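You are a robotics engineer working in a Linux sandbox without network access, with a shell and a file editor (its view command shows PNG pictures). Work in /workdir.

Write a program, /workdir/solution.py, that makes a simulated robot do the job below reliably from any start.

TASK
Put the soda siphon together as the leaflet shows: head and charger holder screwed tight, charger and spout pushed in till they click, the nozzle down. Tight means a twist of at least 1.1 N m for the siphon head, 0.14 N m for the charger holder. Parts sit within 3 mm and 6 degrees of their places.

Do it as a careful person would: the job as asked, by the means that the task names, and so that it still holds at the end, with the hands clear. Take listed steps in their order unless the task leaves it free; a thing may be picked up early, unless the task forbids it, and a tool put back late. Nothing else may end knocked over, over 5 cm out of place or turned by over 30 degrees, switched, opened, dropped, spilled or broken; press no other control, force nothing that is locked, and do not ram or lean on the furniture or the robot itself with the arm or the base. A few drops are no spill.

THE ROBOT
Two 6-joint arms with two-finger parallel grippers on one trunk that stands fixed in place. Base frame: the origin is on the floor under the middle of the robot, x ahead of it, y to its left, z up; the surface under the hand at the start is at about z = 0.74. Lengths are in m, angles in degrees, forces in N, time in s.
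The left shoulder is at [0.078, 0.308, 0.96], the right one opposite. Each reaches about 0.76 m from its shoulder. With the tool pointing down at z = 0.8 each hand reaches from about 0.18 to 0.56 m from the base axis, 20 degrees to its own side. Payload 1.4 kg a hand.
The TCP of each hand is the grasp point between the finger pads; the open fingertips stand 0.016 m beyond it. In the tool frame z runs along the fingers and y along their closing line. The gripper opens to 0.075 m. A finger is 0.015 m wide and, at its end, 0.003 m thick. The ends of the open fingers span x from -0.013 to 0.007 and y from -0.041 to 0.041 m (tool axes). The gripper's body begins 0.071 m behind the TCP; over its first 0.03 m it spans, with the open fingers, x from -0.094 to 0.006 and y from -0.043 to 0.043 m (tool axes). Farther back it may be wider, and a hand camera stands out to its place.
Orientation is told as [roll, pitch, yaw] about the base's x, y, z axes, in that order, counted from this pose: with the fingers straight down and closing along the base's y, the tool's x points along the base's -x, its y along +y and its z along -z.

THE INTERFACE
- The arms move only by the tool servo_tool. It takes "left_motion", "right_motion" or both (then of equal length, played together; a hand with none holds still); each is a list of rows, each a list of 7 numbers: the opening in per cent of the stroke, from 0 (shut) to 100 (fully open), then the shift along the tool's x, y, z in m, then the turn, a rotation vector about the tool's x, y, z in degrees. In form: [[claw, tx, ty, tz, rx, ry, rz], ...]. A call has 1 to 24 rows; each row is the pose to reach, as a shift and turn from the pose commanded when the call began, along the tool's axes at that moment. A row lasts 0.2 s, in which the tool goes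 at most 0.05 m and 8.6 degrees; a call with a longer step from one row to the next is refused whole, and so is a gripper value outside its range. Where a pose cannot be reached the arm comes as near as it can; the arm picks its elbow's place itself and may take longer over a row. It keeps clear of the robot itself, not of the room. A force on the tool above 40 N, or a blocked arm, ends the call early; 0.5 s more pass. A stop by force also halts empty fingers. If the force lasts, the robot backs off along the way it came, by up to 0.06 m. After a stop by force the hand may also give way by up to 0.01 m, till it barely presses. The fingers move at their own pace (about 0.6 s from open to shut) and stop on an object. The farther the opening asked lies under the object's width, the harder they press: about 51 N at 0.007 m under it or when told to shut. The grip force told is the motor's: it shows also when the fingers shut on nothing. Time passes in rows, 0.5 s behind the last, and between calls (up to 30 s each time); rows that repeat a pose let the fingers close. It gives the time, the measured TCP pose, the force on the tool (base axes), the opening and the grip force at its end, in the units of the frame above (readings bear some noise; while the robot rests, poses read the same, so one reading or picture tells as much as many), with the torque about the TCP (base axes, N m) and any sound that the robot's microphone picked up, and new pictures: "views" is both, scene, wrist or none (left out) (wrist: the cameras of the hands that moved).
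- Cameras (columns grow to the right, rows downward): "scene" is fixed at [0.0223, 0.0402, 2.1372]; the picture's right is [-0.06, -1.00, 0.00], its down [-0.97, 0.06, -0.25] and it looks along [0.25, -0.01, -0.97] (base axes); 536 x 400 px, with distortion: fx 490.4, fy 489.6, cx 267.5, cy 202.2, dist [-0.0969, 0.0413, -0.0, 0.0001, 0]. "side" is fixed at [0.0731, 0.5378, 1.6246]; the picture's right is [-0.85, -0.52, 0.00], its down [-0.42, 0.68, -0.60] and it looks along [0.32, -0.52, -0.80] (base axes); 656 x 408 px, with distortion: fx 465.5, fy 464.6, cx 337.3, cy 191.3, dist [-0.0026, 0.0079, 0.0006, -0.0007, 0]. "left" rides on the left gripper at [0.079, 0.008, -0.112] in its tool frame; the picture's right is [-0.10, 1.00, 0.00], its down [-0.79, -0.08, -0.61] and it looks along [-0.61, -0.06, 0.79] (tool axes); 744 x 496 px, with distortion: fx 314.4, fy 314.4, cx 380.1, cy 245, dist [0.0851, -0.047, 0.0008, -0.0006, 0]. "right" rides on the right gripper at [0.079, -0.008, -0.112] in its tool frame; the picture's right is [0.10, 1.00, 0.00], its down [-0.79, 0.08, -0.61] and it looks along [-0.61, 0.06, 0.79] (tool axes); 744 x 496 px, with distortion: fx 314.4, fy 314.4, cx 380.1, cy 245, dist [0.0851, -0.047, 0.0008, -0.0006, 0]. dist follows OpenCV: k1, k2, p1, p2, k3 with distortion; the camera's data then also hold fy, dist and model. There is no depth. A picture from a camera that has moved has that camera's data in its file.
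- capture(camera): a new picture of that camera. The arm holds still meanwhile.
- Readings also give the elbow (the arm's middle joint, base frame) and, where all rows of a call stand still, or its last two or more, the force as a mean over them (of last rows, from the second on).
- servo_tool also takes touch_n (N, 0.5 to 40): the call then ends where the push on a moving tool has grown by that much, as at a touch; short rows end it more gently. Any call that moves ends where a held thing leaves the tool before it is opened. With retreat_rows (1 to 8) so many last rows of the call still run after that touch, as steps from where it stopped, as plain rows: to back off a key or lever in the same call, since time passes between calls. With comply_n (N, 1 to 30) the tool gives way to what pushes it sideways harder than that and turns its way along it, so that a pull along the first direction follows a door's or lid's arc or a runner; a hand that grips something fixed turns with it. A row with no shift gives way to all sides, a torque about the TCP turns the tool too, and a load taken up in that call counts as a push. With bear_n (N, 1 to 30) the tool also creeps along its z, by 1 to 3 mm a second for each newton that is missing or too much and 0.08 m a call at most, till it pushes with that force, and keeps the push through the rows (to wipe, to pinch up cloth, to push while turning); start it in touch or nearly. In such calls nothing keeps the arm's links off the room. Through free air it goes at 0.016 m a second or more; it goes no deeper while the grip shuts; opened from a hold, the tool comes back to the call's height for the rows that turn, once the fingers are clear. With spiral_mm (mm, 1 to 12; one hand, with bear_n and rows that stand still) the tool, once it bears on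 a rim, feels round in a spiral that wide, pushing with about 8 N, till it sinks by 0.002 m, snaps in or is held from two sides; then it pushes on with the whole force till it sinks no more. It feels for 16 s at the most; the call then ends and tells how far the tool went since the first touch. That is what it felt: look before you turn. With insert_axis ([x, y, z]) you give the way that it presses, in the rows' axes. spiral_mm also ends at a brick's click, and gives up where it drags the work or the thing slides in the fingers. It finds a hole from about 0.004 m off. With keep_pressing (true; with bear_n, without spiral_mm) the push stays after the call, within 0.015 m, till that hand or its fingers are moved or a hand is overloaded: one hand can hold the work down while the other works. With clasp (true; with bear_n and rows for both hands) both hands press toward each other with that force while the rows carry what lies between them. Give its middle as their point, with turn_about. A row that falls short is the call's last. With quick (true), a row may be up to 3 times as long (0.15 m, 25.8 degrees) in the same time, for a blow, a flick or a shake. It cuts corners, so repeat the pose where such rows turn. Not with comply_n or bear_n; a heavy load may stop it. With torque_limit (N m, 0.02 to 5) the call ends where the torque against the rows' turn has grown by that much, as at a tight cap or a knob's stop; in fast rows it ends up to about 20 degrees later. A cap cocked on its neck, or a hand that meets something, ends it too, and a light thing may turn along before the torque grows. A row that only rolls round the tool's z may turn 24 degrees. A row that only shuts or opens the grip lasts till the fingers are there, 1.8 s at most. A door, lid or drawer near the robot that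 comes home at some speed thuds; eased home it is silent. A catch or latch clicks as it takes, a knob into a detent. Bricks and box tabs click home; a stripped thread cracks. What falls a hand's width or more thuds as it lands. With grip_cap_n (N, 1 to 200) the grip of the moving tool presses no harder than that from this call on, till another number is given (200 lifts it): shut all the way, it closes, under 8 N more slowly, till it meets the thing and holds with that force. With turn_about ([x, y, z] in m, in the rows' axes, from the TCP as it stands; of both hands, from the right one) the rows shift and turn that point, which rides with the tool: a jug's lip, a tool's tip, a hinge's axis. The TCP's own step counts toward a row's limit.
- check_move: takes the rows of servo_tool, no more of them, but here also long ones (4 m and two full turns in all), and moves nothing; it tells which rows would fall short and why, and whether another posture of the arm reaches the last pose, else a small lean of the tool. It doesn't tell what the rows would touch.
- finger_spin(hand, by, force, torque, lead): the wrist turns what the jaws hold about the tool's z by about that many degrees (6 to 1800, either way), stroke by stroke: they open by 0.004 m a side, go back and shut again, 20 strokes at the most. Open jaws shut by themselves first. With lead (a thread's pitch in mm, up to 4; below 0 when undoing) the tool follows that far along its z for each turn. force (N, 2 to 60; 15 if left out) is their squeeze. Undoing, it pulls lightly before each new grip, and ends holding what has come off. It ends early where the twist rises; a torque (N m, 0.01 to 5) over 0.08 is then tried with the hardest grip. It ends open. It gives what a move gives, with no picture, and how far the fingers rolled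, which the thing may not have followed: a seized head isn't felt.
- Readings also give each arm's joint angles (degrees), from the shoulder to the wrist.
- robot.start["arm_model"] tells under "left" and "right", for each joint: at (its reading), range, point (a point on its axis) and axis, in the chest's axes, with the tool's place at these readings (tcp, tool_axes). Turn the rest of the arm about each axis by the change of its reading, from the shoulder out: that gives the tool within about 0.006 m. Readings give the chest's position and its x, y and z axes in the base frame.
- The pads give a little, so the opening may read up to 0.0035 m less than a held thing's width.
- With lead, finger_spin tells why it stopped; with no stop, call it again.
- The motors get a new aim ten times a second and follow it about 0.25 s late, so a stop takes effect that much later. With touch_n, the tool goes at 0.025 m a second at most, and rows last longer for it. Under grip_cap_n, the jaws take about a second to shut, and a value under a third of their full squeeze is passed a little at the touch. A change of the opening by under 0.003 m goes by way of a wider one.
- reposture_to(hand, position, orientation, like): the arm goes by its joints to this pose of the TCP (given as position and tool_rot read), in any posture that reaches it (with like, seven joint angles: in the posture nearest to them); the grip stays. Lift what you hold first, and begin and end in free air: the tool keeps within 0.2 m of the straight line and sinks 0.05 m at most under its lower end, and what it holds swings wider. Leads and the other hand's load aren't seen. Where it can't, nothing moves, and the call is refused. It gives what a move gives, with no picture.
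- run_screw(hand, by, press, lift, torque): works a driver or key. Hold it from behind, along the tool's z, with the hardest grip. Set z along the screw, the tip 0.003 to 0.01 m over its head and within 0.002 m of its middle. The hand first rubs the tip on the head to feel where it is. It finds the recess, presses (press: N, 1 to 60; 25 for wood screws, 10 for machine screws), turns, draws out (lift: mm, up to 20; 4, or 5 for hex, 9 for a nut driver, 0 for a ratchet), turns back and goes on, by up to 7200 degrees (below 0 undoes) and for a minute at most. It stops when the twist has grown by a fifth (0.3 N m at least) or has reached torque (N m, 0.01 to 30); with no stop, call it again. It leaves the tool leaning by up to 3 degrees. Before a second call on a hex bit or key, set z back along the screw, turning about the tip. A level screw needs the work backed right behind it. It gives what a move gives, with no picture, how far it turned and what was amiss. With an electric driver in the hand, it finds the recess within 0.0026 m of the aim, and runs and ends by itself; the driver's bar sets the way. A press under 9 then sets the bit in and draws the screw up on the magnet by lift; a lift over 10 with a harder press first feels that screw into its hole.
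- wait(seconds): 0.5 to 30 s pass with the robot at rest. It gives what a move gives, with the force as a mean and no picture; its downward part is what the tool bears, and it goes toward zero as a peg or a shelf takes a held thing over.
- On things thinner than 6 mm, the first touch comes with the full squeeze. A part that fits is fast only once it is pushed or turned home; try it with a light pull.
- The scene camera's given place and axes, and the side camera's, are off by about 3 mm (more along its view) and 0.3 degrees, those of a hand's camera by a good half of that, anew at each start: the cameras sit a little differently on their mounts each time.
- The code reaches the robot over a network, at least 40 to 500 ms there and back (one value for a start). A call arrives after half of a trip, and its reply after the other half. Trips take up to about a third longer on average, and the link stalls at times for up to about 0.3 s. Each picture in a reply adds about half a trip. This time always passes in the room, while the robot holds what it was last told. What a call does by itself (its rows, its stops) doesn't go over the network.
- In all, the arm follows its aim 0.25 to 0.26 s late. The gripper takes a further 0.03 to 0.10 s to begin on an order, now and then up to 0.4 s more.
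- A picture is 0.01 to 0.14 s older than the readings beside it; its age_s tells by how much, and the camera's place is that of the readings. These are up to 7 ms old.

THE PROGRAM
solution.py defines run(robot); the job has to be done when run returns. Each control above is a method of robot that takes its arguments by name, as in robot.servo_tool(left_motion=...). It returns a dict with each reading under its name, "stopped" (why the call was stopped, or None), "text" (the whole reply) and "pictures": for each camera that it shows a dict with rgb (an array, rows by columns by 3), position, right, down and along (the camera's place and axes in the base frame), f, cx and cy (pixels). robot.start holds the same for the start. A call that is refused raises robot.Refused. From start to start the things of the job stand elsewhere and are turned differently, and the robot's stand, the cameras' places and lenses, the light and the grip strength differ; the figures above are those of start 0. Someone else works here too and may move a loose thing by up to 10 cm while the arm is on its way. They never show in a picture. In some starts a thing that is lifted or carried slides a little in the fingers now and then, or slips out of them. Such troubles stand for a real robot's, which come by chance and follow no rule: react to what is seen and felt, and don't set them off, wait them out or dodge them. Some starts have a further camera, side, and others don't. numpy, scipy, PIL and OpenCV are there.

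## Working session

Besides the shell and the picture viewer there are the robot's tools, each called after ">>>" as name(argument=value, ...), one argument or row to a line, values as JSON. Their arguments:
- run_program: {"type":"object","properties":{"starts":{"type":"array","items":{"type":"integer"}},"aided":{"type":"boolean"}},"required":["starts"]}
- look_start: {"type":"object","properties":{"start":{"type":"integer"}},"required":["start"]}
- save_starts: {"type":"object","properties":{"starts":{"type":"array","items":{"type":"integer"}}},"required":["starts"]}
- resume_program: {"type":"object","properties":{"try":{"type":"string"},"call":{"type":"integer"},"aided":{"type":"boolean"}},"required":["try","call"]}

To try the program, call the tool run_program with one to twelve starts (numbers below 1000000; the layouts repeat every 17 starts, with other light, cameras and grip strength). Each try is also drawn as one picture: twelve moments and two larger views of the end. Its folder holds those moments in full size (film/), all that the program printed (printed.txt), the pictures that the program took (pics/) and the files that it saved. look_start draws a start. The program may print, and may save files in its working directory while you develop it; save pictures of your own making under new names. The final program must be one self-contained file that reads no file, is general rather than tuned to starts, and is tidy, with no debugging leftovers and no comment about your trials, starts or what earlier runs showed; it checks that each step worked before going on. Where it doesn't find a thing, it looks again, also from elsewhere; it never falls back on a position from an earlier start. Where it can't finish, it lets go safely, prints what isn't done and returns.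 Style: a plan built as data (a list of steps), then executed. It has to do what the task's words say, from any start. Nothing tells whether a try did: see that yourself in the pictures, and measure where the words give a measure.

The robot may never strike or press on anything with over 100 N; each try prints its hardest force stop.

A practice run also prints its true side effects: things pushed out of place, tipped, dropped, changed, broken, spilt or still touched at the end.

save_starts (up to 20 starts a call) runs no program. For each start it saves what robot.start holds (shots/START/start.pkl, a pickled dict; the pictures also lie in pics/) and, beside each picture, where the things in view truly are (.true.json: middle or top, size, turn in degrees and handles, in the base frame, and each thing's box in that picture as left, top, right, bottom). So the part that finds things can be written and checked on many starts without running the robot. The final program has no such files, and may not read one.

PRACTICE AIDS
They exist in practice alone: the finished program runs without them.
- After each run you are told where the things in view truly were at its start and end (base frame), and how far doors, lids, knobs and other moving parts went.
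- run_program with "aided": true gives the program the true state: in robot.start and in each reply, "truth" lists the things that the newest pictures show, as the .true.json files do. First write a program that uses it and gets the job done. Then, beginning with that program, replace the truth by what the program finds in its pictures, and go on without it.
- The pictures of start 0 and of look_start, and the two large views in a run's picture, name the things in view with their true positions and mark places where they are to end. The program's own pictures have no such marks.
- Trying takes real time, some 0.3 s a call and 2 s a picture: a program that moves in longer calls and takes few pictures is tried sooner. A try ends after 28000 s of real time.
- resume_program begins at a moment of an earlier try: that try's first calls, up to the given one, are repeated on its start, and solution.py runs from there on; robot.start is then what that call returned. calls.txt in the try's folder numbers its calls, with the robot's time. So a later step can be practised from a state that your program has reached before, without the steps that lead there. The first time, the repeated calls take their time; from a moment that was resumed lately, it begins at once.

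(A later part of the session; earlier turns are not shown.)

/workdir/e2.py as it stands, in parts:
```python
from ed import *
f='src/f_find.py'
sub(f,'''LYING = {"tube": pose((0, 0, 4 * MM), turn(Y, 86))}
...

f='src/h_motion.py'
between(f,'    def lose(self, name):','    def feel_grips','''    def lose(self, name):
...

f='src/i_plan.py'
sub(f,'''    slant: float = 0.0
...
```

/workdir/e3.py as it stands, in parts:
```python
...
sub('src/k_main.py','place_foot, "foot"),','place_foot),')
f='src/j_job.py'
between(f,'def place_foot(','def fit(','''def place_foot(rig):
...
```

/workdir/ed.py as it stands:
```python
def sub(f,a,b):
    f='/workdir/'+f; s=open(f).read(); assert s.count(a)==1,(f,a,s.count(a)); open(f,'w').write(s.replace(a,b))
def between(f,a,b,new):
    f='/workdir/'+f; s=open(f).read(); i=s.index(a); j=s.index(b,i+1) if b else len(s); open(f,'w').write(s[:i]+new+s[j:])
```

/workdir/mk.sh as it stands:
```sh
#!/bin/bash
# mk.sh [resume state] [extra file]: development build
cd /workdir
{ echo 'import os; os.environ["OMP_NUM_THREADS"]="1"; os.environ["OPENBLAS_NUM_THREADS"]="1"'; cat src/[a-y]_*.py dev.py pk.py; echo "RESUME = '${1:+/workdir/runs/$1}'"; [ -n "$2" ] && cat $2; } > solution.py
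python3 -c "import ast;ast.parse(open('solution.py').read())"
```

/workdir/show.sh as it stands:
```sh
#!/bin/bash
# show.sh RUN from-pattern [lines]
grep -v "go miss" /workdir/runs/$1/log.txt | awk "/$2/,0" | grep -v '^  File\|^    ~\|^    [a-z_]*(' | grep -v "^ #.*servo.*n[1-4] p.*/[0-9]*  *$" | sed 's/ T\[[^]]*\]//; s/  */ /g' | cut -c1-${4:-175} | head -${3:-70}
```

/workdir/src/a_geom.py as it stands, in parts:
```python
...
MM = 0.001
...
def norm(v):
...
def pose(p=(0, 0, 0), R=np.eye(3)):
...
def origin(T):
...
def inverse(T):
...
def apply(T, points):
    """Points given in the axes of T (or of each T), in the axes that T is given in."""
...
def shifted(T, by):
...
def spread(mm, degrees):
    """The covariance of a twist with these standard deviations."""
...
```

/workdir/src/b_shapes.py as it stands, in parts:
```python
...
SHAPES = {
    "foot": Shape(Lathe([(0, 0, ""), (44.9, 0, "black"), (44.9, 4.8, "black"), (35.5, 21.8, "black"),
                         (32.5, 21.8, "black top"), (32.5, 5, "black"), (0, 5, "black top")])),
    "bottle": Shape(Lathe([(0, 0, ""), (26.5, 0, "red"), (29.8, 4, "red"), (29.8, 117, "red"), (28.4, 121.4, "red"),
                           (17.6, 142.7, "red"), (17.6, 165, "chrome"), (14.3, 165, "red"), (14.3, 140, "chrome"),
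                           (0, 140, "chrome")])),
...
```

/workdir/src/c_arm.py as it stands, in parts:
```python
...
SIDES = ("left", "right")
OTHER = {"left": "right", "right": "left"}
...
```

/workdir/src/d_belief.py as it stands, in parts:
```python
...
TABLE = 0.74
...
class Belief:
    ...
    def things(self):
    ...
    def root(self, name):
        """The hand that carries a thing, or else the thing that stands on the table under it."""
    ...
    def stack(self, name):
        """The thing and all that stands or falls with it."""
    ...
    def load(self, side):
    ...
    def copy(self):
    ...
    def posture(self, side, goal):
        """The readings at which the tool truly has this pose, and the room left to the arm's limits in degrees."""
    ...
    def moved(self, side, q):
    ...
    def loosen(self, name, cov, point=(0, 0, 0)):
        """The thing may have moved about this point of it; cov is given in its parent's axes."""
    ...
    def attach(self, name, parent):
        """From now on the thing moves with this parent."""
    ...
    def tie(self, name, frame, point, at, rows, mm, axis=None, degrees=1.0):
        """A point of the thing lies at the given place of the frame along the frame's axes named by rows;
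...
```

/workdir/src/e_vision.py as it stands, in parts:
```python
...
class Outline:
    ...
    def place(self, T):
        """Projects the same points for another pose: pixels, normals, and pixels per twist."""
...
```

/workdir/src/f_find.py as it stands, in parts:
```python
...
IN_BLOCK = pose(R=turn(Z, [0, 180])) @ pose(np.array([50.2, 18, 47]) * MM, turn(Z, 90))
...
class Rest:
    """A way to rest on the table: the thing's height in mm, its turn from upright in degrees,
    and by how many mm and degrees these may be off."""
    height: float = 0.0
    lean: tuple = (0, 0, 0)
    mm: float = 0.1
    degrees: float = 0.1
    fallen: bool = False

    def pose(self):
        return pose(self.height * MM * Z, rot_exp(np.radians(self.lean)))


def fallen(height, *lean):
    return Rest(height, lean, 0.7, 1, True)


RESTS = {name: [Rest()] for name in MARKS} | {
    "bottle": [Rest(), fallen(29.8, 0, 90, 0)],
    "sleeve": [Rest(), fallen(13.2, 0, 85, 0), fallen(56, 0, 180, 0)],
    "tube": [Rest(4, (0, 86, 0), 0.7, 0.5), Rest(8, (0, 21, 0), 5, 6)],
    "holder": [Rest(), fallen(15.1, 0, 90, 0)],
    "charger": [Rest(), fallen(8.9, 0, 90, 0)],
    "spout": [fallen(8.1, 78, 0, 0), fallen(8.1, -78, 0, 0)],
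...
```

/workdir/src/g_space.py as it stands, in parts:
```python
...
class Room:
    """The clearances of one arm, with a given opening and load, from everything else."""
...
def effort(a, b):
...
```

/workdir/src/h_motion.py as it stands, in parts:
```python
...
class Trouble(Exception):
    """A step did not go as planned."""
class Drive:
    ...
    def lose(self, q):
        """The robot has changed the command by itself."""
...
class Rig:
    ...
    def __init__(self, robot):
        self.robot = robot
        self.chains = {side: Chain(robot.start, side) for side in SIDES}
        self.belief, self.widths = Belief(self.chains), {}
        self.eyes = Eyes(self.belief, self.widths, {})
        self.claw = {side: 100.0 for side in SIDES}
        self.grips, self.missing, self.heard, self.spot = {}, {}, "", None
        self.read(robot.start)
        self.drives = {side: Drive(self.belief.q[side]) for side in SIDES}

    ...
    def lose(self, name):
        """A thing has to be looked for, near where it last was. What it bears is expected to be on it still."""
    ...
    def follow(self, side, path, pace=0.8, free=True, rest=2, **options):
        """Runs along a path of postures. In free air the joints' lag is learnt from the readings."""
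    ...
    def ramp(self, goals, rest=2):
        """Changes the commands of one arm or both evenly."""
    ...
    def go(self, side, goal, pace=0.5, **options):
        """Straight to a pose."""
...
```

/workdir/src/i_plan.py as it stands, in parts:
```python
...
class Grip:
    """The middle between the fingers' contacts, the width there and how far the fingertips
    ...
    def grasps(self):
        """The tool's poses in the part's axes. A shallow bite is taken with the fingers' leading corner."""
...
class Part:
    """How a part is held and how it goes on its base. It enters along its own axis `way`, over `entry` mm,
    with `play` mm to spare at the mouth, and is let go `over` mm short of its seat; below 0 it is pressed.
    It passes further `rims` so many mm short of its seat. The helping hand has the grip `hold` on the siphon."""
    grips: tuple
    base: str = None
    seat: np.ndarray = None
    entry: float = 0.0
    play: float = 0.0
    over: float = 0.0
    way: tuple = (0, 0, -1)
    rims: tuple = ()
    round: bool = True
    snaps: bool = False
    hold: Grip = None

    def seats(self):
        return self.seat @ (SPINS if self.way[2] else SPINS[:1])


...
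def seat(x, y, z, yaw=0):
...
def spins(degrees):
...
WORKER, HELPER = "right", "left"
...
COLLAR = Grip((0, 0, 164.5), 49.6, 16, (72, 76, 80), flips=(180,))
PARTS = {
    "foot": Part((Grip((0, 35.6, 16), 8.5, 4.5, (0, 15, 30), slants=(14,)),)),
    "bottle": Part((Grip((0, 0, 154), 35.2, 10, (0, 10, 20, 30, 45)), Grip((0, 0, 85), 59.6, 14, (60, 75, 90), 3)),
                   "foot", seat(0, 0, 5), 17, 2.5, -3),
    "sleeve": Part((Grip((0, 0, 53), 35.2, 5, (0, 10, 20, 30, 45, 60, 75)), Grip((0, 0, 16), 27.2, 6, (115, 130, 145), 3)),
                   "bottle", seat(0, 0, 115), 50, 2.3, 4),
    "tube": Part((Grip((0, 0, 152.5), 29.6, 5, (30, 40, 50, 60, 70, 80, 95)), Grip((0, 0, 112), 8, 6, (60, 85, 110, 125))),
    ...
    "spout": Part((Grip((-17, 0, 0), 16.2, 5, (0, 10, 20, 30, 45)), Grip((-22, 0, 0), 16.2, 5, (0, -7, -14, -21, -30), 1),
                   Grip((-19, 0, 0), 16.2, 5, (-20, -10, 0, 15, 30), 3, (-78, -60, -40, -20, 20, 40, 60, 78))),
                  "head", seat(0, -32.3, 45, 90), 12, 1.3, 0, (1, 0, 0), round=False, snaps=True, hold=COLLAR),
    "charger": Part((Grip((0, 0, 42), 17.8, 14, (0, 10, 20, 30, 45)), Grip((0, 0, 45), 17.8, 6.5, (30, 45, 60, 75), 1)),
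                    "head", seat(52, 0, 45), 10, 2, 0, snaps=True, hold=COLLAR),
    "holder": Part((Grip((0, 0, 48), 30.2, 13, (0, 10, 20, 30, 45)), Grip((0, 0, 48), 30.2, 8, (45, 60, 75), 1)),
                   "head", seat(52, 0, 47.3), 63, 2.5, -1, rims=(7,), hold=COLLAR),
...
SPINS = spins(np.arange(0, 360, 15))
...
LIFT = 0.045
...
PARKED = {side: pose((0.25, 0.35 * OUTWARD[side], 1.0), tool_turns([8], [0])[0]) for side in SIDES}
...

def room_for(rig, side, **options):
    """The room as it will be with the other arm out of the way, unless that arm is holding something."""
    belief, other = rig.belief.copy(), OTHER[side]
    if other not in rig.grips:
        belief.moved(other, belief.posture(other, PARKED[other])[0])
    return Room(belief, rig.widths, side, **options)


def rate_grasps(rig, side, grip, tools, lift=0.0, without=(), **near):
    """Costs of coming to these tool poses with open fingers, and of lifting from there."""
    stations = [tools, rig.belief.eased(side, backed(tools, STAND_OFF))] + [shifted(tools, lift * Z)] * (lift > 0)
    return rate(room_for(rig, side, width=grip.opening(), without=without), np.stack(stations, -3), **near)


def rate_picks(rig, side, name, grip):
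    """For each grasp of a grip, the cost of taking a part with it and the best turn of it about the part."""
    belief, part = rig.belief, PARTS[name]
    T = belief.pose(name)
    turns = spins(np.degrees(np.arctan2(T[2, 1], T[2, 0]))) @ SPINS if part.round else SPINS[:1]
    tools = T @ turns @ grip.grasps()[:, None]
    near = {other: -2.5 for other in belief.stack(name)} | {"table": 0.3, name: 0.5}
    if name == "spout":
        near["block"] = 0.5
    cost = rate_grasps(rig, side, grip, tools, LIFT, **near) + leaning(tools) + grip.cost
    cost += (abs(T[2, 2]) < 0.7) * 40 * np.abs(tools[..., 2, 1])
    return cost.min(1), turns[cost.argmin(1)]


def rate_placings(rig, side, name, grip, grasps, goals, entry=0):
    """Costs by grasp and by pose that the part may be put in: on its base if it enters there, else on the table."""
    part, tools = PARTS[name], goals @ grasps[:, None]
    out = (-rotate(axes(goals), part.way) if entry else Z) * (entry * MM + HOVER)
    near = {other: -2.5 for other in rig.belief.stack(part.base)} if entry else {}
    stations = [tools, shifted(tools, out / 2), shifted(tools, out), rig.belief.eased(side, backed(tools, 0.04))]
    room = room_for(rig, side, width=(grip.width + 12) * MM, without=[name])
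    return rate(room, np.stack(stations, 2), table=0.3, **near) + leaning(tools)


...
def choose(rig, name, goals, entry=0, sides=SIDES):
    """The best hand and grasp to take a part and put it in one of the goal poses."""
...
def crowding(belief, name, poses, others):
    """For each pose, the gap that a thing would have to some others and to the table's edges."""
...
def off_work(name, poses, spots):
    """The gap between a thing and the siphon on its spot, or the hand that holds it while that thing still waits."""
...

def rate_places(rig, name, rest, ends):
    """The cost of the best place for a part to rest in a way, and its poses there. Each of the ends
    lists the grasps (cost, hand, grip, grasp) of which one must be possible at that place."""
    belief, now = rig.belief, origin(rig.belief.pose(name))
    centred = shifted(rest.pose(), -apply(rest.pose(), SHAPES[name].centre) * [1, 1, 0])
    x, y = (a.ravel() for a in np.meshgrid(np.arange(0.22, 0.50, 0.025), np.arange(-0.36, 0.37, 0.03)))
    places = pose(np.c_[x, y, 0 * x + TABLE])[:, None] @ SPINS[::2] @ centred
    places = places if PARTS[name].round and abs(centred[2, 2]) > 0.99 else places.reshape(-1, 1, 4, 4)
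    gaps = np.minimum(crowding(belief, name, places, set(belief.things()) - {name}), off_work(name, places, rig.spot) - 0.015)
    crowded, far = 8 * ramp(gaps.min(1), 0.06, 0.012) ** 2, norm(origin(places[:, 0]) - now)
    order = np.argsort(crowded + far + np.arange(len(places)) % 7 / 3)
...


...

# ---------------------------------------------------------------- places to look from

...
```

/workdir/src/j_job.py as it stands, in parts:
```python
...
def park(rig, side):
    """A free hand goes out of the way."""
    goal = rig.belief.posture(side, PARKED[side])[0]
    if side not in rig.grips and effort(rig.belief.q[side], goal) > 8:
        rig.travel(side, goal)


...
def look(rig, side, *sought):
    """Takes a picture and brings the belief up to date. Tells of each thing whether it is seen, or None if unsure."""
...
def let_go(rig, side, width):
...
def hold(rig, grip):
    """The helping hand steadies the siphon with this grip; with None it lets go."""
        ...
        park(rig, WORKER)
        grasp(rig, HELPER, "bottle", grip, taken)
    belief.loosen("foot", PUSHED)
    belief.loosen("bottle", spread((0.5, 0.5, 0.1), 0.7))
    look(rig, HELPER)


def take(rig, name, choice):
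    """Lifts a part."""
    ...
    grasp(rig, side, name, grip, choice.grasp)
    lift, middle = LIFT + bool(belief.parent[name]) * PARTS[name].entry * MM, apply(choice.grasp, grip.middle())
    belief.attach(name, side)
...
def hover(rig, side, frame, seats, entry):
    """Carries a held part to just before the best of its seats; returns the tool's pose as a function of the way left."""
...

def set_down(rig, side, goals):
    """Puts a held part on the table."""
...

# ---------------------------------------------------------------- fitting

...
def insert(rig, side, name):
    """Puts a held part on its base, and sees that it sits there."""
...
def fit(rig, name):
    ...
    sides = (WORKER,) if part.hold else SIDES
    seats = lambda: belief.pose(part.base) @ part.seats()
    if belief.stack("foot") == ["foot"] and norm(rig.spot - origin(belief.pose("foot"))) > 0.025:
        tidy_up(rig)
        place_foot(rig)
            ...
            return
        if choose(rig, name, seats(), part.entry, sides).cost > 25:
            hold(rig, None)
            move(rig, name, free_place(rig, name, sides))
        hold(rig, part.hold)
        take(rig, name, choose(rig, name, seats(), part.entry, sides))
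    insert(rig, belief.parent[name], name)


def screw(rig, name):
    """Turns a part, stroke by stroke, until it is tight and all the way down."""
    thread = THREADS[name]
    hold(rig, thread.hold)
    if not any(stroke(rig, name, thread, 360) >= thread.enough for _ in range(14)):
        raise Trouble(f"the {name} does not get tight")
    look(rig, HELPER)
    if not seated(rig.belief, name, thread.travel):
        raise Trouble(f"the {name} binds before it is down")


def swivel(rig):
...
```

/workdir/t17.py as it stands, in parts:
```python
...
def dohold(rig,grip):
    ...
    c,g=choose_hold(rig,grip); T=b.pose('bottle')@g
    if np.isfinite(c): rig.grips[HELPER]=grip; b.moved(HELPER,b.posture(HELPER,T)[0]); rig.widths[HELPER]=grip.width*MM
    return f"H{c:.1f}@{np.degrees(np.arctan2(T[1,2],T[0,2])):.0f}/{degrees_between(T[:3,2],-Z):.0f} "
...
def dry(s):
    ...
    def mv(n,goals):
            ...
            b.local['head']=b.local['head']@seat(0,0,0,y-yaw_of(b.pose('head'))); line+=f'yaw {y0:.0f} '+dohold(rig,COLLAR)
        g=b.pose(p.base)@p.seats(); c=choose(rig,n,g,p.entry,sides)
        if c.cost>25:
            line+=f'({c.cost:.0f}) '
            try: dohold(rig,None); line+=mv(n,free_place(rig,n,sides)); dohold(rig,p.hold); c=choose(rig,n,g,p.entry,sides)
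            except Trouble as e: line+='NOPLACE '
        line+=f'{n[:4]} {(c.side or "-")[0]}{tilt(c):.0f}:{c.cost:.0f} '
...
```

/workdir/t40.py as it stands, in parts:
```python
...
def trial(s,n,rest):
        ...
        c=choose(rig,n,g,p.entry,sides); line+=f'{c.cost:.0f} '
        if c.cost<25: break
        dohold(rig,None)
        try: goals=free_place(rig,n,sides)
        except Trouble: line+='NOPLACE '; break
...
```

```bash
cd /workdir; cat > e4.py <<'EOF'
from ed import *
f='src/i_plan.py'
sub(f,'''(0, 10, 20, 30, 45, 60, 75)), Grip((0, 0, 16), 27.2, 6, (115, 130, 145), 3)),''','''(0, 10, 20, 30, 45, 60, 75)),
                    Grip((0, 0, 16), 27.2, 6, (90, 115, 130, 145), 3)),''')
sub(f,'''(-20, -10, 0, 15, 30), 3, (-78, -60, -40, -20, 20, 40, 60, 78))),''','''(-20, 0, 15, 30), 3, (-78, -66, 66, 78))),''')
sub(f,'''Grip((0, 0, 45), 17.8, 6.5, (30, 45, 60, 75), 1)),''','''Grip((0, 0, 45), 17.8, 5, (30, 45, 60, 75, 90), 2)),''')
sub(f,'''8, (45, 60, 75), 1)),''','''8, (30, 45, 60, 75, 90), 2)),''')
sub(f,'''(60, 75, 90), 3)),''','''(45, 60, 75, 90), 3)),''')
between(f,'def room_for(','def rate_grasps','''def room_for(rig, side, steadied=False, **options):
    """The room as it will be with the other arm out of the way, unless that arm holds something or is to."""
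    belief, other = rig.belief.copy(), OTHER[side]
    if other not in rig.grips:
        belief.moved(other, rig.steady if steadied else belief.posture(other, PARKED[other])[0])
    return Room(belief, rig.widths, side, **options)


''')
sub(f,'''    near = {other: -2.5 for other in belief.stack(name)} | {"table": 0.3, name: 0.5}
    if name == "spout":
        near["block"] = 0.5
''','''    near = {other: -2.5 for other in belief.stack(name)} | {"table": 0.3, name: 0.5} | part.near
''')
sub(f,'''if entry else {}
''','''if entry else part.near
''')
sub(f,'room = room_for(rig, side, width=(grip.width + 12) * MM, without=[name])','room = room_for(rig, side, bool(entry and part.hold), width=(grip.width + 12) * MM, without=[name])')
sub(f,'''    hold: Grip = None

''','''    hold: Grip = None
    near: dict = dataclasses.field(default_factory=dict)

''')
sub(f,'''The helping hand has the grip `hold` on the siphon."""''','''The helping hand has the grip `hold` on the siphon.
    While the part stands, the fingers may come as `near` to some things as given in mm."""''')
sub(f,'''snaps=True, hold=COLLAR),
    "charger"''','''snaps=True, hold=COLLAR,
                  near={"block": 0.5}),
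    "charger"''')
between(f,'def rate_places(','# ---------------------------------------------------------------- places to look from','''def wanted_grasps(rig, name, onward):
    """The grasps (cost, hand, grip, grasp) that can take a part from where it is, and those with which
    one of the onward hands can bring it to its seat; the best first."""
    belief, part, hand = rig.belief, PARTS[name], rig.belief.root(name)
    ends = [[(0, hand, rig.grips[hand], inverse(belief.local[name]))] if hand in SIDES else
            [(cost, side, grip, grasp) for side in SIDES if side not in rig.grips for grip in part.grips
             for cost, grasp in zip(rate_picks(rig, side, name, grip)[0], grip.grasps())]]
    if onward:
        seats = belief.pose(part.base) @ part.seats()
        ends.append([(cost, side, grip, grasp) for side in onward for grip in part.grips for cost, grasp in zip(
            rate_placings(rig, side, name, grip, grip.grasps(), seats, part.entry).min(1) + grip.cost, grip.grasps())])
    return [sorted((option for option in options if option[0] < np.inf), key=lambda option: option[0]) for options in ends]


def rate_places(rig, name, places, ends):
    """A cost for each row of poses of a part; one grasp of each of the ends must be possible there."""
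    total = np.zeros(len(places))
    for options in ends:
        total += np.min([np.full(len(places), np.inf)] + [
            cost + rate_placings(rig, side, name, grip, grasp[None], places.reshape(-1, 4, 4)).reshape(len(places), -1).min(1)
            for cost, side, grip, grasp in options], 0)
    return total


def table_places(rig, name, rest):
    """Free places for a part to rest in some way, each a row of poses that look alike, and a cost for each."""
    belief = rig.belief
    centred = shifted(rest.pose(), -apply(rest.pose(), SHAPES[name].centre) * [1, 1, 0])
    x, y = (a.ravel() for a in np.meshgrid(np.arange(0.22, 0.50, 0.025), np.arange(-0.36, 0.37, 0.03)))
    places = pose(np.c_[x, y, 0 * x + TABLE])[:, None] @ SPINS[::2] @ centred
    places = places if PARTS[name].round and abs(centred[2, 2]) > 0.99 else places.reshape(-1, 1, 4, 4)
    gaps = np.minimum(crowding(belief, name, places, set(belief.things()) - {name}), off_work(name, places, rig.spot) - 0.015)
    crowded, far = 8 * ramp(gaps.min(1), 0.06, 0.012) ** 2, norm(origin(places[:, 0]) - origin(belief.pose(name)))
    order = np.argsort(crowded + far + np.arange(len(places)) % 7 / 3)
    chosen = order[crowded[order] < 8][:480 // places.shape[1]]
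    return places[chosen], crowded[chosen] + 3 * far[chosen] + 3 * rest.fallen


def free_place(rig, name, onward=()):
    """Poses on the table that a part can be brought to, and from which one of the onward hands can bring it to its seat."""
    ends, best = wanted_grasps(rig, name, onward), (np.inf, None)
    choices = [table_places(rig, name, rest) for rest in RESTS[name] if rest.mm < 1]
    for count in (7, 24):
        for places, cost in choices:
            if cost.min(initial=np.inf) < best[0]:
                cost = cost + rate_places(rig, name, places, [options[:count] for options in ends])
                best = min(best, (cost.min(), places[cost.argmin()]), key=lambda place: place[0])
        if best[0] < np.inf:
            return best[1]
    raise Trouble(f"there is no place to put the {name} down")


def swung(spout, degrees):
    """Poses of the spout, turned about its nozzle."""
    return spout @ seat(-35.7, 0, 0) @ spins(degrees) @ seat(35.7, 0, 0)


''')
sub('src/h_motion.py','self.grips, self.missing, self.heard, self.spot = {}, {}, "", None','self.grips, self.missing, self.heard, self.spot, self.steady = {}, {}, "", None, None')
f='src/j_job.py'
sub(f,'''    """A free hand goes out of the way."""''','''    """A hand goes out of the way, unless it holds the siphon."""''')
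sub(f,'if side not in rig.grips and effort(rig.belief.q[side], goal) > 8:','if (side not in rig.grips or rig.belief.load(side)) and effort(rig.belief.q[side], goal) > 8:')
sub(f,'''        grasp(rig, HELPER, "bottle", grip, taken)
''','''        grasp(rig, HELPER, "bottle", grip, taken)
        rig.steady = belief.q[HELPER]
''')
sub(f,'def take(rig, name, choice):','def take(rig, name, choice, lift=LIFT):')
sub(f,'lift, middle = LIFT + bool','lift, middle = lift + bool')
between(f,'def set_down(','# ---------------------------------------------------------------- fitting','''def lower(rig, side, tool):
    """Lowers a held part till it stands, and lets it go."""
    belief, name = rig.belief, rig.belief.load(side)
    rig.go(side, tool(4), pace=0.3)
    rig.go(side, tool(-1), pace=0.15, free=False)
    belief.attach(name, None)
    let_go(rig, side, (rig.grips[side].width + 12) * MM)
    belief.loosen(name, spread(2, 3))


def set_down(rig, side, goals):
    """Puts a held part on the table."""
    belief, name = rig.belief, rig.belief.load(side)
    lower(rig, side, hover(rig, side, None, goals, 0))
    if goals[0][2, 2] > 0.99:
        belief.tie(name, None, (0, 0, 0), (0, 0, TABLE), [2], 0.1, (Z, Z), 0.1)
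    if look(rig, side, name)[name] is False:
        rig.lose(name)
        raise Trouble(f"the {name} did not stay where it was put")


def move(rig, name, goals):
    """Puts a part elsewhere on the table."""
    choice = choose(rig, name, goals)
    take(rig, name, choice)
    set_down(rig, choice.side, goals)


def swing(rig, name, onward):
    """Turns the spout about its nozzle, which stays in the block, to where it can be taken to its seat."""
    belief, angles = rig.belief, np.arange(-105, 106, 15)
    cost = rate_places(rig, name, swung(belief.pose(name), angles)[:, None], wanted_grasps(rig, name, onward))
    angle = angles[(cost + np.abs(angles) / 45).argmin()]
    if not np.isfinite(cost.min()):
        raise Trouble(f"no hand can take the {name} to its place")
    choice = choose(rig, name, swung(belief.pose(name), [angle]))
    take(rig, name, choice, lift=0.005)
    arc = swung(belief.pose(name), np.linspace(0, angle, 8)[1:]) @ inverse(belief.local[name])
    rig.follow(choice.side, belief.posture(choice.side, arc)[0], 0.3, free=False)
    height = origin(arc[-1] @ belief.local[name])[2] - TABLE - origin(IN_BLOCK[0])[2]
    lower(rig, choice.side, lambda left: shifted(arc[-1], (left * MM - height) * Z))


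''')
between(f,'''        if choose(rig, name, seats(), part.entry, sides).cost > 25:''','def screw(','''        hold(rig, part.hold)
        if (choice := best()).cost > 25 and part.hold:
            hold(rig, None)
            choice = best()
        if choice.cost > 25:
            if name == "spout" and belief.pose(name)[2, 2] > 0.9:
                swing(rig, name, sides)
            else:
                move(rig, name, free_place(rig, name, sides))
            choice = best()
        take(rig, name, choice)
    hold(rig, part.hold)
    insert(rig, belief.parent[name], name)


''')
sub(f,'''    seats = lambda: belief.pose(part.base) @ part.seats()
''','''    seats = lambda: belief.pose(part.base) @ part.seats()
    best = lambda: choose(rig, name, seats(), part.entry, sides)
''')
sub('t17.py','''rig.widths[HELPER]=grip.width*MM''','''rig.widths[HELPER]=grip.width*MM; rig.steady=b.q[HELPER]''')
sub('t17.py','''            try: dohold(rig,None); line+=mv(n,free_place(rig,n,sides)); dohold(rig,p.hold); c=choose(rig,n,g,p.entry,sides)
''','''            dohold(rig,None); c=choose(rig,n,g,p.entry,sides)
        if c.cost>25:
            try:
                if n=='spout':
                    A=np.arange(-105,106,15); k=rate_places(rig,n,swung(b.pose(n),A)[:,None],wanted_grasps(rig,n,sides)); line+=f'swing {fmt(k)} '; line+=mv(n,swung(b.pose(n),A[[(k+abs(A)/45).argmin()]]))
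                else: line+=mv(n,free_place(rig,n,sides))
                c=choose(rig,n,g,p.entry,sides)
''')
sub('t17.py',"""        g=b.pose(p.base)@p.seats(); c=""","""        dohold(rig,p.hold); g=b.pose(p.base)@p.seats(); c=""")
sub('t40.py','''        if c.cost<25: break
        dohold(rig,None)
''','''        if c.cost<25: break
        if HELPER in rig.grips: dohold(rig,None); continue
''')
sub('t40.py','; dohold(rig,p.hold)\n','\n')
EOF
PYTHONPATH=. python3 e4.py; (timeout 560 python3 t40.py 1 holder charger > o1.txt 2>&1 & (timeout 100 python3 t17.py 11 3; timeout 450 python3 t40.py 2 spout) > o2.txt 2>&1; wait); cat o1.txt o2.txt
```

```text
holder (0, 90, 0) 49,-27 20  0s
holder (0, 90, 0) 43,-3 inf 5  0s
holder (0, 90, 0) 49,23 inf 9  0s
holder (0, 90, 0) 37,-19 6  0s
holder (0, 90, 0) 44,1 inf 18  0s
charger (0, 90, 0) 39,-20 5  0s
charger (0, 90, 0) 36,10 inf inf mv left5 up1 1  4s
charger (0, 90, 0) 45,6 inf 5  0s
charger (0, 90, 0) 44,-24 5  0s
charger (0, 90, 0) 46,17 inf inf mv left2 up0 5  8s
11 spot 24,-9 mv foot l0.9>24,-9 | bott l-0:0 slee r-0:0 tube r-60:4 gask l-10:1 head r10:1 H0.3@-129/76 S[155, 185, 215, 225, 95, 125] yaw -42 H0.5@-132/72 (inf) swing   .   .   .  11   6   5  15   .   .  17   9   4   5   .   . mv spou r3.1>23,-28 spou r10:1 char r10:1 hold r20:2 S[230]  3s
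 3 spot 34,-10 mv foot l0.9>34,-10 | bott r-0:0 slee r-10:1 (inf) mv tube r3.0>22,16 tube r-70:3 gask l20:1 head r10:1 H1.3@-120/76 S[170, 200, 230, 80, 110, 140] yaw -33 H0.5@-123/72 spou r-0:2 char r20:1 hold r-45:3 S[200]  6s
spout (78, 0, 0) 30,14 inf 11  0s
spout (78, 0, 0) 39,8 inf inf mv left5 up0 7  5s
spout (78, 0, 0) 41,-12 7  0s
spout (78, 0, 0) 44,-17 inf inf NOPLACE  4s
spout (78, 0, 0) 28,18 inf inf mv left3 up0 7  6s
spout (-78, 0, 0) 46,3 inf inf NOPLACE  6s
spout (-78, 0, 0) 39,17 inf inf NOPLACE  5s
spout (-78, 0, 0) 47,1 inf inf NOPLACE  6s
spout (-78, 0, 0) 41,-15 inf inf NOPLACE  5s
spout (-78, 0, 0) 39,11 inf inf NOPLACE  7s
```

```bash
cd /workdir; cat > e5.py <<'EOF'
from ed import *
f='src/f_find.py'
sub(f,'''    and by how many mm and degrees these may be off."""''','''    by how many mm and degrees these may be off, and the cost of putting it down so."""''')
sub(f,'''    fallen: bool = False
''','''    fallen: bool = False
    cost: float = 0.0
''')
sub(f,'0.7, 1, True)','0.7, 1, True, 3)')
sub(f,'"charger": [Rest(), ','"charger": [Rest(cost=8), ')
sub('src/i_plan.py','+ 3 * rest.fallen','+ rest.cost')
EOF
PYTHONPATH=. python3 e5.py; cat t4.py | head -30; (timeout 500 python3 t4.py 1 2 3 4 5 6 > o1.txt 2>&1 & timeout 500 python3 t4.py 7 8 9 10 11 12 > o2.txt 2>&1; wait); cat o1.txt o2.txt | cut -c1-220; ./mk.sh
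```

```text
from t3 import *
def centre(b,n):
    T=b.pose(n); c={'head':(19.5e-3,12.8e-3,.034),'spout':(-.0155,0,-.0095),'leaflet':(.085,0,.13)}.get(n,SHAPES[n].centre); return apply(T,np.array(c))
def report(b,T):
    ns=[n for n in b.things() if n in T]; A=np.array([centre(b,n)[:2] for n in ns]); B=np.array([T[n]['centre'][:2] for n in ns]); w=np.array([n not in('leaflet','tube','spout') for n in ns])
    for _ in range(3):
        a,bb=A[w]-A[w].mean(0),B[w]-B[w].mean(0); th=np.arctan2((a[:,0]*bb[:,1]-a[:,1]*bb[:,0]).sum(),(a*bb).sum()); R=np.array([[np.cos(th),-np.sin(th)],[np.sin(th),np.cos(th)]])
        E=norm((A-A[w].mean(0))@R.T+B[w].mean(0)-B)*1000; w=w&(E<max(5,2*np.median(E[w])))
    return f"shift {(B[w].mean(0)-A[w].mean(0))*1000} {np.degrees(th):.1f} "+' '.join(f'{n[:4]} {e:.1f}' for n,e in zip(ns,E))+' MISSING '*(len(b.things())<11)+' '.join(n for n in SHAPES if n not in b.local)
def survey(s,run=6):
    st,ch,S,T=shots(s,run); b=Belief(ch); W={h:0.075 for h in SIDES}; e=Eyes(b,W,{}); sh=[]
    for h,p,q,o in S:
        for g in SIDES: b.moved(g,q[g])
        sh.append(Shot(e,h,p))
    read_survey(e,sh); return e,sh,T
if __name__=='__main__':
  for s in map(int,sys.argv[1:]):
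    t0=time.time(); e,sh,T=survey(s); print(s,f'{time.time()-t0:.0f}s',report(e.belief,T))
1 14s shift [-10.14  10.56] 1.1 foot 0.2 bott 1.1 slee 0.9 tube 0.5 gask 1.1 head 1.0 spou 0.7 char 0.4 hold 1.1 bloc 0.5 leaf 5.2
2 17s shift [9.84 3.99] 0.2 foot 1.4 bott 0.3 slee 1.2 tube 1.0 gask 1.6 head 1.5 spou 1.0 char 0.4 hold 1.1 bloc 0.3 leaf 5.4
3 8s shift [4.03 1.84] -0.0 foot 0.5 bott 0.7 slee 0.9 tube 0.5 gask 1.2 head 0.6 spou 1.2 char 1.6 hold 0.1 bloc 0.6 leaf 5.2
4 9s shift [-18.67   4.43] -0.2 foot 0.4 bott 1.5 slee 0.8 tube 2.7 gask 1.4 head 0.4 spou 1.8 char 0.4 hold 1.3 bloc 1.1 leaf 7.1
5 11s shift [10.4  -2.65] -0.5 foot 0.4 bott 1.5 slee 0.4 tube 0.5 gask 1.7 head 1.0 spou 0.8 char 0.6 hold 0.8 bloc 0.4 leaf 1.4
6 12s shift [-5.07 -0.28] -0.1 foot 0.7 bott 1.7 slee 2.1 tube 0.9 gask 2.5 head 2.5 spou 1.7 char 3.3 hold 1.1 bloc 0.7 leaf 4.2
7 14s shift [-0.56 -5.19] -0.6 foot 1.9 bott 1.4 slee 1.5 tube 1.0 gask 1.0 head 1.0 spou 2.4 char 1.6 hold 1.5 bloc 1.2 leaf 1.8
8 13s shift [-3.81 -3.46] -0.5 foot 0.7 bott 2.1 slee 1.2 tube 0.2 gask 1.3 head 1.3 spou 0.9 char 1.1 hold 1.1 bloc 1.4 leaf 5.7
9 11s shift [-11.64 -14.62] -1.2 foot 0.3 bott 1.3 slee 0.8 tube 1.3 gask 0.2 head 1.2 spou 1.0 char 1.4 hold 1.5 bloc 0.7
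10 10s shift [ 2.47 -7.41] -0.8 foot 0.2 bott 1.4 slee 1.3 tube 0.4 gask 1.6 head 1.3 spou 0.4 char 1.8 hold 1.3 bloc 0.5 leaf 3.7
11 11s shift [-5.49 -0.69] -0.5 foot 0.8 bott 1.5 slee 1.1 tube 0.4 gask 0.9 head 1.1 spou 0.6 char 1.2 hold 1.2 bloc 0.2 leaf 9.0
12 11s shift [ 2.09 -1.83] -0.2 foot 0.3 bott 1.8 slee 1.0 tube 1.3 gask 1.2 head 2.0 spou 0.9 char 0.2 hold 1.2 bloc 0.7 leaf 5.7
```

>>> run_program(
  starts=[20,21,24,28],
  aided=true,
)

```text
start 20: the program ran to its end; ended at 807 s after 363 calls; force stops 0; side effects: none; picture: runs/028_start20/film.png
truly, at the start (base frame, m): siphon foot middle [0.407, -0.029, 0.751], turned 5.0 degrees; siphon bottle middle [0.268, 0.033, 0.822], turned 55.0 degrees; neck sleeve middle [0.371, 0.107, 0.768], turned 118.0 degrees; riser tube middle [0.223, -0.098, 0.75], turned -41.0 degrees; head gasket middle [0.342, 0.198, 0.743], turned 116.0 degrees; siphon head middle [0.353, -0.268, 0.774], turned -84.0 degrees; siphon spout middle [0.238, -0.321, 0.778], turned -83.0 degrees; soda charger middle [0.441, -0.341, 0.772], turned 72.0 degrees; charger holder middle [0.441, -0.143, 0.777], turned -25.0 degrees; drying block middle [0.23, -0.272, 0.76], turned -83.0 degrees; leaflet middle [0.594, -0.07, 0.873], turned -90.0 degrees; gold strainer lid middle [0.315, 0.43, 0.764], turned -90.0 degrees
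truly, at the end (base frame, m): siphon foot middle [0.351, -0.094, 0.751], turned -179.0 degrees; siphon bottle middle [0.35, -0.093, 0.827], turned 91.0 degrees; neck sleeve middle [0.349, -0.093, 0.888], turned -110.0 degrees; riser tube middle [0.349, -0.093, 0.851], turned -168.0 degrees; head gasket middle [0.35, -0.093, 0.924], turned 6.0 degrees; siphon head middle [0.347, -0.303, 0.777], turned -37.0 degrees; siphon spout middle [0.238, -0.321, 0.778], turned -83.0 degrees; soda charger middle [0.441, -0.341, 0.772], turned 72.0 degrees; charger holder middle [0.441, -0.143, 0.777], turned -25.0 degrees; drying block middle [0.23, -0.272, 0.76], turned -83.0 degrees; gold strainer lid middle [0.315, 0.43, 0.764], turned -90.0 degrees; ice block middle [0.21, 0.47, 0.757], turned -96.0 degrees; gold shaker cap middle [0.41, 0.43, 0.751], turned -90.0 degrees; ice dish middle [0.21, 0.5, 0.744], turned -90.0 degrees; garnish tin middle [0.195, -0.59, 0.752], turned -90.0 degrees; gold shaker tin middle [0.315, 0.535, 0.795], turned -90.0 degrees
#211 the head has slipped out of the fingers
#242 the head is nowhere to be seen
#272 the head is nowhere to be seen
#302 the head is nowhere to be seen
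#333 the head is nowhere to be seen
#363 the head is nowhere to be seen
FAILED 6 fit ['head']

start 21: the program ran to its end; ended at 1514 s after 764 calls; force stops 0; side effects: siphon head is still touched; picture: runs/028_start21/film.png
truly, at the start (base frame, m): siphon foot middle [0.364, -0.025, 0.751], turned -167.0 degrees; siphon bottle middle [0.482, 0.119, 0.822], turned 11.0 degrees; neck sleeve middle [0.265, -0.057, 0.768], turned 164.0 degrees; riser tube middle [0.513, -0.473, 0.75], turned -177.0 degrees; head gasket middle [0.276, 0.126, 0.743], turned -23.0 degrees; siphon head middle [0.46, -0.204, 0.774], turned -73.0 degrees; siphon spout middle [0.351, -0.302, 0.778], turned -90.0 degrees; soda charger middle [0.347, -0.11, 0.772], turned 10.0 degrees; charger holder middle [0.232, -0.269, 0.777], turned -88.0 degrees; drying block middle [0.349, -0.252, 0.76], turned -90.0 degrees; leaflet middle [0.644, -0.12, 0.873], turned -90.0 degrees; gold strainer lid middle [0.365, 0.38, 0.764], turned -90.0 degrees; ice block middle [0.26, 0.42, 0.757], turned -96.0 degrees
truly, at the end (base frame, m): siphon foot middle [0.356, -0.034, 0.751], turned -167.0 degrees; siphon bottle middle [0.355, -0.034, 0.827], turned -8.0 degrees; neck sleeve middle [0.355, -0.034, 0.888], turned -136.0 degrees; riser tube middle [0.355, -0.035, 0.851], turned 121.0 degrees; head gasket middle [0.355, -0.034, 0.924], turned -82.0 degrees; siphon head middle [0.379, -0.032, 0.932], turned -28.0 degrees; siphon spout middle [0.332, -0.078, 0.933], turned -28.0 degrees; soda charger middle [0.401, -0.059, 0.977], turned -66.0 degrees; charger holder middle [0.401, -0.059, 0.978], turned 7.0 degrees; drying block middle [0.352, -0.255, 0.76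], turned -89.0 degrees; leaflet middle [0.644, -0.12, 0.873], turned -90.0 degrees; gold strainer lid middle [0.365, 0.38, 0.764], turned -90.0 degrees
#372 the head does not get tight
#567 the charger does not go in
#654 the holder is not where it was
#657 the holder is not where it was
#660 the holder is not where it was
#663 the holder is not where it was
#729 the holder is not where it was
#764 the holder is not where it was
FAILED 12 screw ['holder']

start 24: the program ran to its end; ended at 1268 s after 588 calls; force stops 0; side effects: none; picture: runs/028_start24/film.png
truly, at the start (base frame, m): siphon foot middle [0.49, 0.238, 0.751], turned 0.0 degrees; siphon bottle middle [0.423, 0.108, 0.822], turned 120.0 degrees; neck sleeve middle [0.236, 0.137, 0.768], turned -34.0 degrees; riser tube middle [0.283, -0.057, 0.75], turned -145.0 degrees; head gasket middle [0.25, 0.032, 0.743], turned -14.0 degrees; siphon head middle [0.39, -0.007, 0.774], turned 91.0 degrees; siphon spout middle [0.342, -0.27, 0.778], turned -90.0 degrees; soda charger middle [0.416, -0.138, 0.772], turned -41.0 degrees; charger holder middle [0.254, -0.191, 0.777], turned -71.0 degrees; drying block middle [0.34, -0.22, 0.76], turned -90.0 degrees; leaflet middle [0.644, -0.02, 0.873], turned -90.0 degrees; gold strainer lid middle [0.365, 0.48, 0.764], turned -90.0 degrees; gold shaker cap middle [0.46, 0.48, 0.751], turned -90.0 degrees; ice block middle [0.26, 0.52, 0.757], turned -96.0 degrees
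truly, at the end (base frame, m): siphon foot middle [0.282, -0.067, 0.751], turned -129.0 degrees; siphon bottle middle [0.282, -0.066, 0.827], turned 171.0 degrees; neck sleeve middle [0.282, -0.067, 0.888], turned 42.0 degrees; riser tube middle [0.283, -0.067, 0.851], turned 32.0 degrees; head gasket middle [0.282, -0.067, 0.924], turned 166.0 degrees; siphon head middle [0.306, -0.066, 0.932], turned -33.0 degrees; siphon spout middle [0.255, -0.108, 0.933], turned -33.0 degrees; soda charger middle [0.325, -0.095, 0.977], turned -56.0 degrees; charger holder middle [0.326, -0.095, 0.977], turned -162.0 degrees; drying block middle [0.341, -0.22, 0.76], turned -89.0 degrees; gold strainer lid middle [0.365, 0.48, 0.764], turned -90.0 degrees; ice block middle [0.26, 0.52, 0.757], turned -96.0 degrees; garnish tin middle [0.245, -0.54, 0.752], turned -90.0 degrees; ice dish middle [0.26, 0.55, 0.744], turned -90.0 degrees; gold shaker tin middle [0.365, 0.585, 0.795], turned -90.0 degrees; ice block middle [0.26, 0.58, 0.757], turned -82.0 degrees

start 28: the program ran to its end; ended at 1270 s after 556 calls; force stops 0; side effects: none; picture: runs/028_start28/film.png
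truly, at the start (base frame, m): siphon foot middle [0.22, -0.098, 0.751], turned 108.0 degrees; siphon bottle middle [0.213, 0.127, 0.822], turned 163.0 degrees; neck sleeve middle [0.325, -0.073, 0.768], turned 138.0 degrees; riser tube middle [0.433, -0.106, 0.75], turned -30.0 degrees; head gasket middle [0.342, 0.176, 0.743], turned -55.0 degrees; siphon head middle [0.419, -0.339, 0.774], turned 25.0 degrees; siphon spout middle [0.224, -0.311, 0.778], turned -110.0 degrees; soda charger middle [0.327, -0.368, 0.772], turned 6.0 degrees; charger holder middle [0.263, -0.464, 0.777], turned -57.0 degrees; drying block middle [0.24, -0.264, 0.76], turned -110.0 degrees; leaflet middle [0.594, -0.12, 0.873], turned -90.0 degrees; garnish tin middle [0.195, -0.64, 0.752], turned -90.0 degrees; syrup flask middle [0.266, -0.725, 0.751], turned -93.0 degrees
truly, at the end (base frame, m): siphon foot middle [0.202, -0.099, 0.751], turned 144.0 degrees; siphon bottle middle [0.201, -0.099, 0.827], turned 155.0 degrees; neck sleeve middle [0.201, -0.099, 0.888], turned 19.0 degrees; riser tube middle [0.201, -0.099, 0.851], turned 19.0 degrees; head gasket middle [0.2, -0.099, 0.924], turned 24.0 degrees; siphon head middle [0.225, -0.105, 0.932], turned -47.0 degrees; siphon spout middle [0.166, -0.133, 0.933], turned -47.0 degrees; soda charger middle [0.237, -0.137, 0.977], turned -43.0 degrees; charger holder middle [0.237, -0.137, 0.977], turned -46.0 degrees; drying block middle [0.24, -0.264, 0.76], turned -110.0 degrees; gold strainer lid middle [0.315, 0.38, 0.764], turned -90.0 degrees; ice block middle [0.21, 0.42, 0.757], turned -96.0 degrees; gold shaker tin middle [0.315, 0.485, 0.795], turned -90.0 degrees; ice block middle [0.21, 0.48, 0.757], turned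 -82.0 degrees; ice dish middle [0.21, 0.45, 0.744], turned -90.0 degrees; gold shaker cap middle [0.41, 0.38, 0.751], turned -90.0 degrees
truly, parts that move: blue pizza box inner wall turns from 90 (shut) to 0 (open) degrees: 0 at the start, 0 to 0 on the way, 0 at the end; blue pizza box wall top turns from 90 (shut) to 0 (open) degrees: -0 at the start, -0 to -0 on the way, -0 at the end
#69 the sleeve is not where it was
```

```bash
cd /workdir; grep -h "^== step\|^== end\|^== FAIL" runs/028_start21/log.txt | tail -3; ./show.sh 028_start20 "== step 6" 45 230; python3 slides.py 028
```

```text
== step 11 fit ['holder'] after call 584 real 1659s cpu 130
== step 12 screw ['holder'] after call 618 real 1769s cpu 135
== FAILED
== step 6 fit ['head'] after call 198 real 372s cpu 55
 TAKE head right cost 0.7 grip (0, 0, 46.5) tilt 10 up -0.2
 #199 362s servo l n21 p[ 250.7 349.3 1004.9] F[ 3.8 -0.5 2.5] w43.8/0 
 #200 367s servo r n22 p[ 320.3 -253.8 848.6] F[-5. -2.5 -0.5] w55.8/0 
 #201 LOOK r head=True righ+0.61/0 bott+0.41/2 foot+0.73/1 bloc+0.71/0 char+0.66/0 head+0.49/1
 #202 369s servo r n6 p[ 328.8 -253.5 809.7] F[ 0.5 -0.9 2.4] w55.8/0 
 #203 LOOK r head=True righ+0.61/0 bott+0.28/2 foot+0.71/1 char+0.70/1 head+0.45/2
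 trim False in 3 miss [-1.4 -1.1 1.5] 0.9deg
 #209 378s servo r n8 p[ 328.4 -255.8 843.4] F[-0.1 0.3 -5.3] w35.0/60 
 #210 LOOK r head=True righ+0.55/0 bott+0.36/2 foot+0.74/1 hold+0.89/1 char+0.69/1 head+0.41/1
 head in hand [ 7. 1.7 58.4] ax [ -7.9 -2.1 -56.7] to seat [ 16.3 -159.3 -123.6] 2.0deg sd [12.7 1.4 0.8] ERR [-2. -0.4 0.9] tilt 2/1
 #211 381s servo r n5 p[ 334.8 -255.1 977.4] F[-0.5 0.1 -3. ] w0.0/44 
!! TROUBLE after call 211: the head has slipped out of the fingers < fit insert hover travel follow play feel_grips
 foot on None [346.3 -96.2 739.9] tilt 0.3 yaw 107 true [0.351, -0.094, 0.751] z[0.74, 0.762] tilt 0 yaw -179.0
 bottle on foot [0.9 0.4 5.6] tilt 0.2 yaw -11 true [0.35, -0.093, 0.827] z[0.745, 0.91] tilt 0 yaw 91.0
 sleeve on bottle [ 0.6 0.3 115.6] tilt 0.6 yaw -76 true [0.349, -0.093, 0.888] z[0.86, 0.916] tilt 0 yaw -110.0
 tube on sleeve [ 0.5 -1.1 -93.9] tilt 0.5 yaw 91 true [0.349, -0.093, 0.851] z[0.766, 0.937] tilt 0 yaw -168.0
 gasket on tube [ 0.1 0. 155.3] tilt 0.3 yaw -44 true [0.35, -0.093, 0.924] z[0.921, 0.928] tilt 0 yaw 6.0
 #212 382s servo r n5 p[ 328.3 -256.4 977.2] F[-0.1 1. -0.3] w0.0/45 stopped in row 1 (right hand): the held thing left the tool; the commanded pose is now the measured one stopped in row 1 (right hand): the held thing left the to
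 #213 384s servo r n5 p[ 307. -274.2 954.8] F[0. 1. 2.] w0.0/45 
 #215 386s servo r n5 p[ 317.9 -257. 942.9] F[ 4.7 -0.3 2. ] w0.0/45 
 #217 391s servo r n10 p[ 334.3 -321. 939.8] F[-5. 0.5 -2.4] w0.0/44 
 #219 398s servo r n13 p[ 141.4 -225. 943. ] F[2.5 0.1 2.4] w0.0/45 
 #221 404s servo r n7 p[ 261.4 -120.2 995.7] F[-1.5 -3.5 -1.8] w0.0/45 
 #222 409s servo r n20 p[ 276.8 -201.7 987.6] F[0.8 4.8 2. ] w0.0/46 
 #224 414s servo r n10 p[ 163.1 -346. 949.4] F[1. 2.4 2. ] w0.0/44 
 #226 420s servo r n11 p[ 262.4 -252.1 997.6] F[-3.8 0.1 -2.6] w0.0/44 
 #227 423s servo r n11 p[ 179.7 -183.8 948.2] F[2.7 0.5 2.2] w0.0/45 
 #229 429s servo r n8 p[ 340.5 -51.1 1016.4] F[-3.5 -3.2 -2.3] w0.0/45 
 #230 430s servo r n5 p[346.7 -47.8 944.3] F[ 0.6 -1.2 2.5] w0.0/45 
 #232 435s servo r n7 p[221.9 -45. 955.7] F[4.6 2.9 0.6] w0.0/44 
 #234 442s servo r n13 p[ 250.9 -349.6 1003.8] F[ 2. 0.6 -0.7] w0.0/45 
 #235 445s servo l n9 p[318.6 220.7 983.7] F[-4.7 0.4 -2. ] w43.8/0 
 #237 453s servo l n8 p[238. 196.6 935.6] F[-0.1 1.4 1.6] w43.8/0 
 #239 459s servo l n9 p[342.5 250.4 950.5] F[-0.2 -0.5 -2.9] w43.8/0 
 #241 464s servo l n6 p[225.1 229.4 960.8] F[3.3 1.7 1.2] w43.8/0 
!! TROUBLE after call 242: the head is nowhere to be seen < tidy_up find_all
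 foot on None [347. -96.5 739.8] tilt 0.3 yaw 109 true [0.351, -0.094, 0.751] z[0.74, 0.762] tilt 0 yaw -179.0
 bottle on foot [0.9 0.5 5.7] tilt 0.2 yaw -7 true [0.35, -0.093, 0.827] z[0.745, 0.91] tilt 0 yaw 91.0
 sleeve on bottle [ 0.5 0.4 115.5] tilt 0.6 yaw -75 true [0.349, -0.093, 0.888] z[0.86, 0.916] tilt 0 yaw -110.0
 tube on sleeve [ 0.3 -0.9 -93.9] tilt 0.4 yaw 92 true [0.349, -0.093, 0.851] z[0.766, 0.937] tilt 0 yaw -168.0
 gasket on tube [ 0.2 -0. 155.2] tilt 0.4 yaw -44 true [0.35, -0.093, 0.924] z[0.921, 0.928] tilt 0 yaw 6.0
 #243 470s servo l n14 p[248.5 347.1 998.1] F[ 0.4 -1.4 -3.3] w43.8/0 
 #244 472s servo r n6 p[ 228.6 -316.7 997.6] F[ 2.8 -1.8 2.8] w0.0/45 
 #246 474s servo r n5 p[ 283.4 -300.1 993.9] F[-3.5 -1.4 -3.2] w0.0/45 
028_start20 7
028_start21 8 tube#98:14mm/5d
028_start24 10 tube#144:12mm/3d tube#146:12mm/2d tube#147:10mm/2d spout#401:1mm/4d
028_start28 9
```

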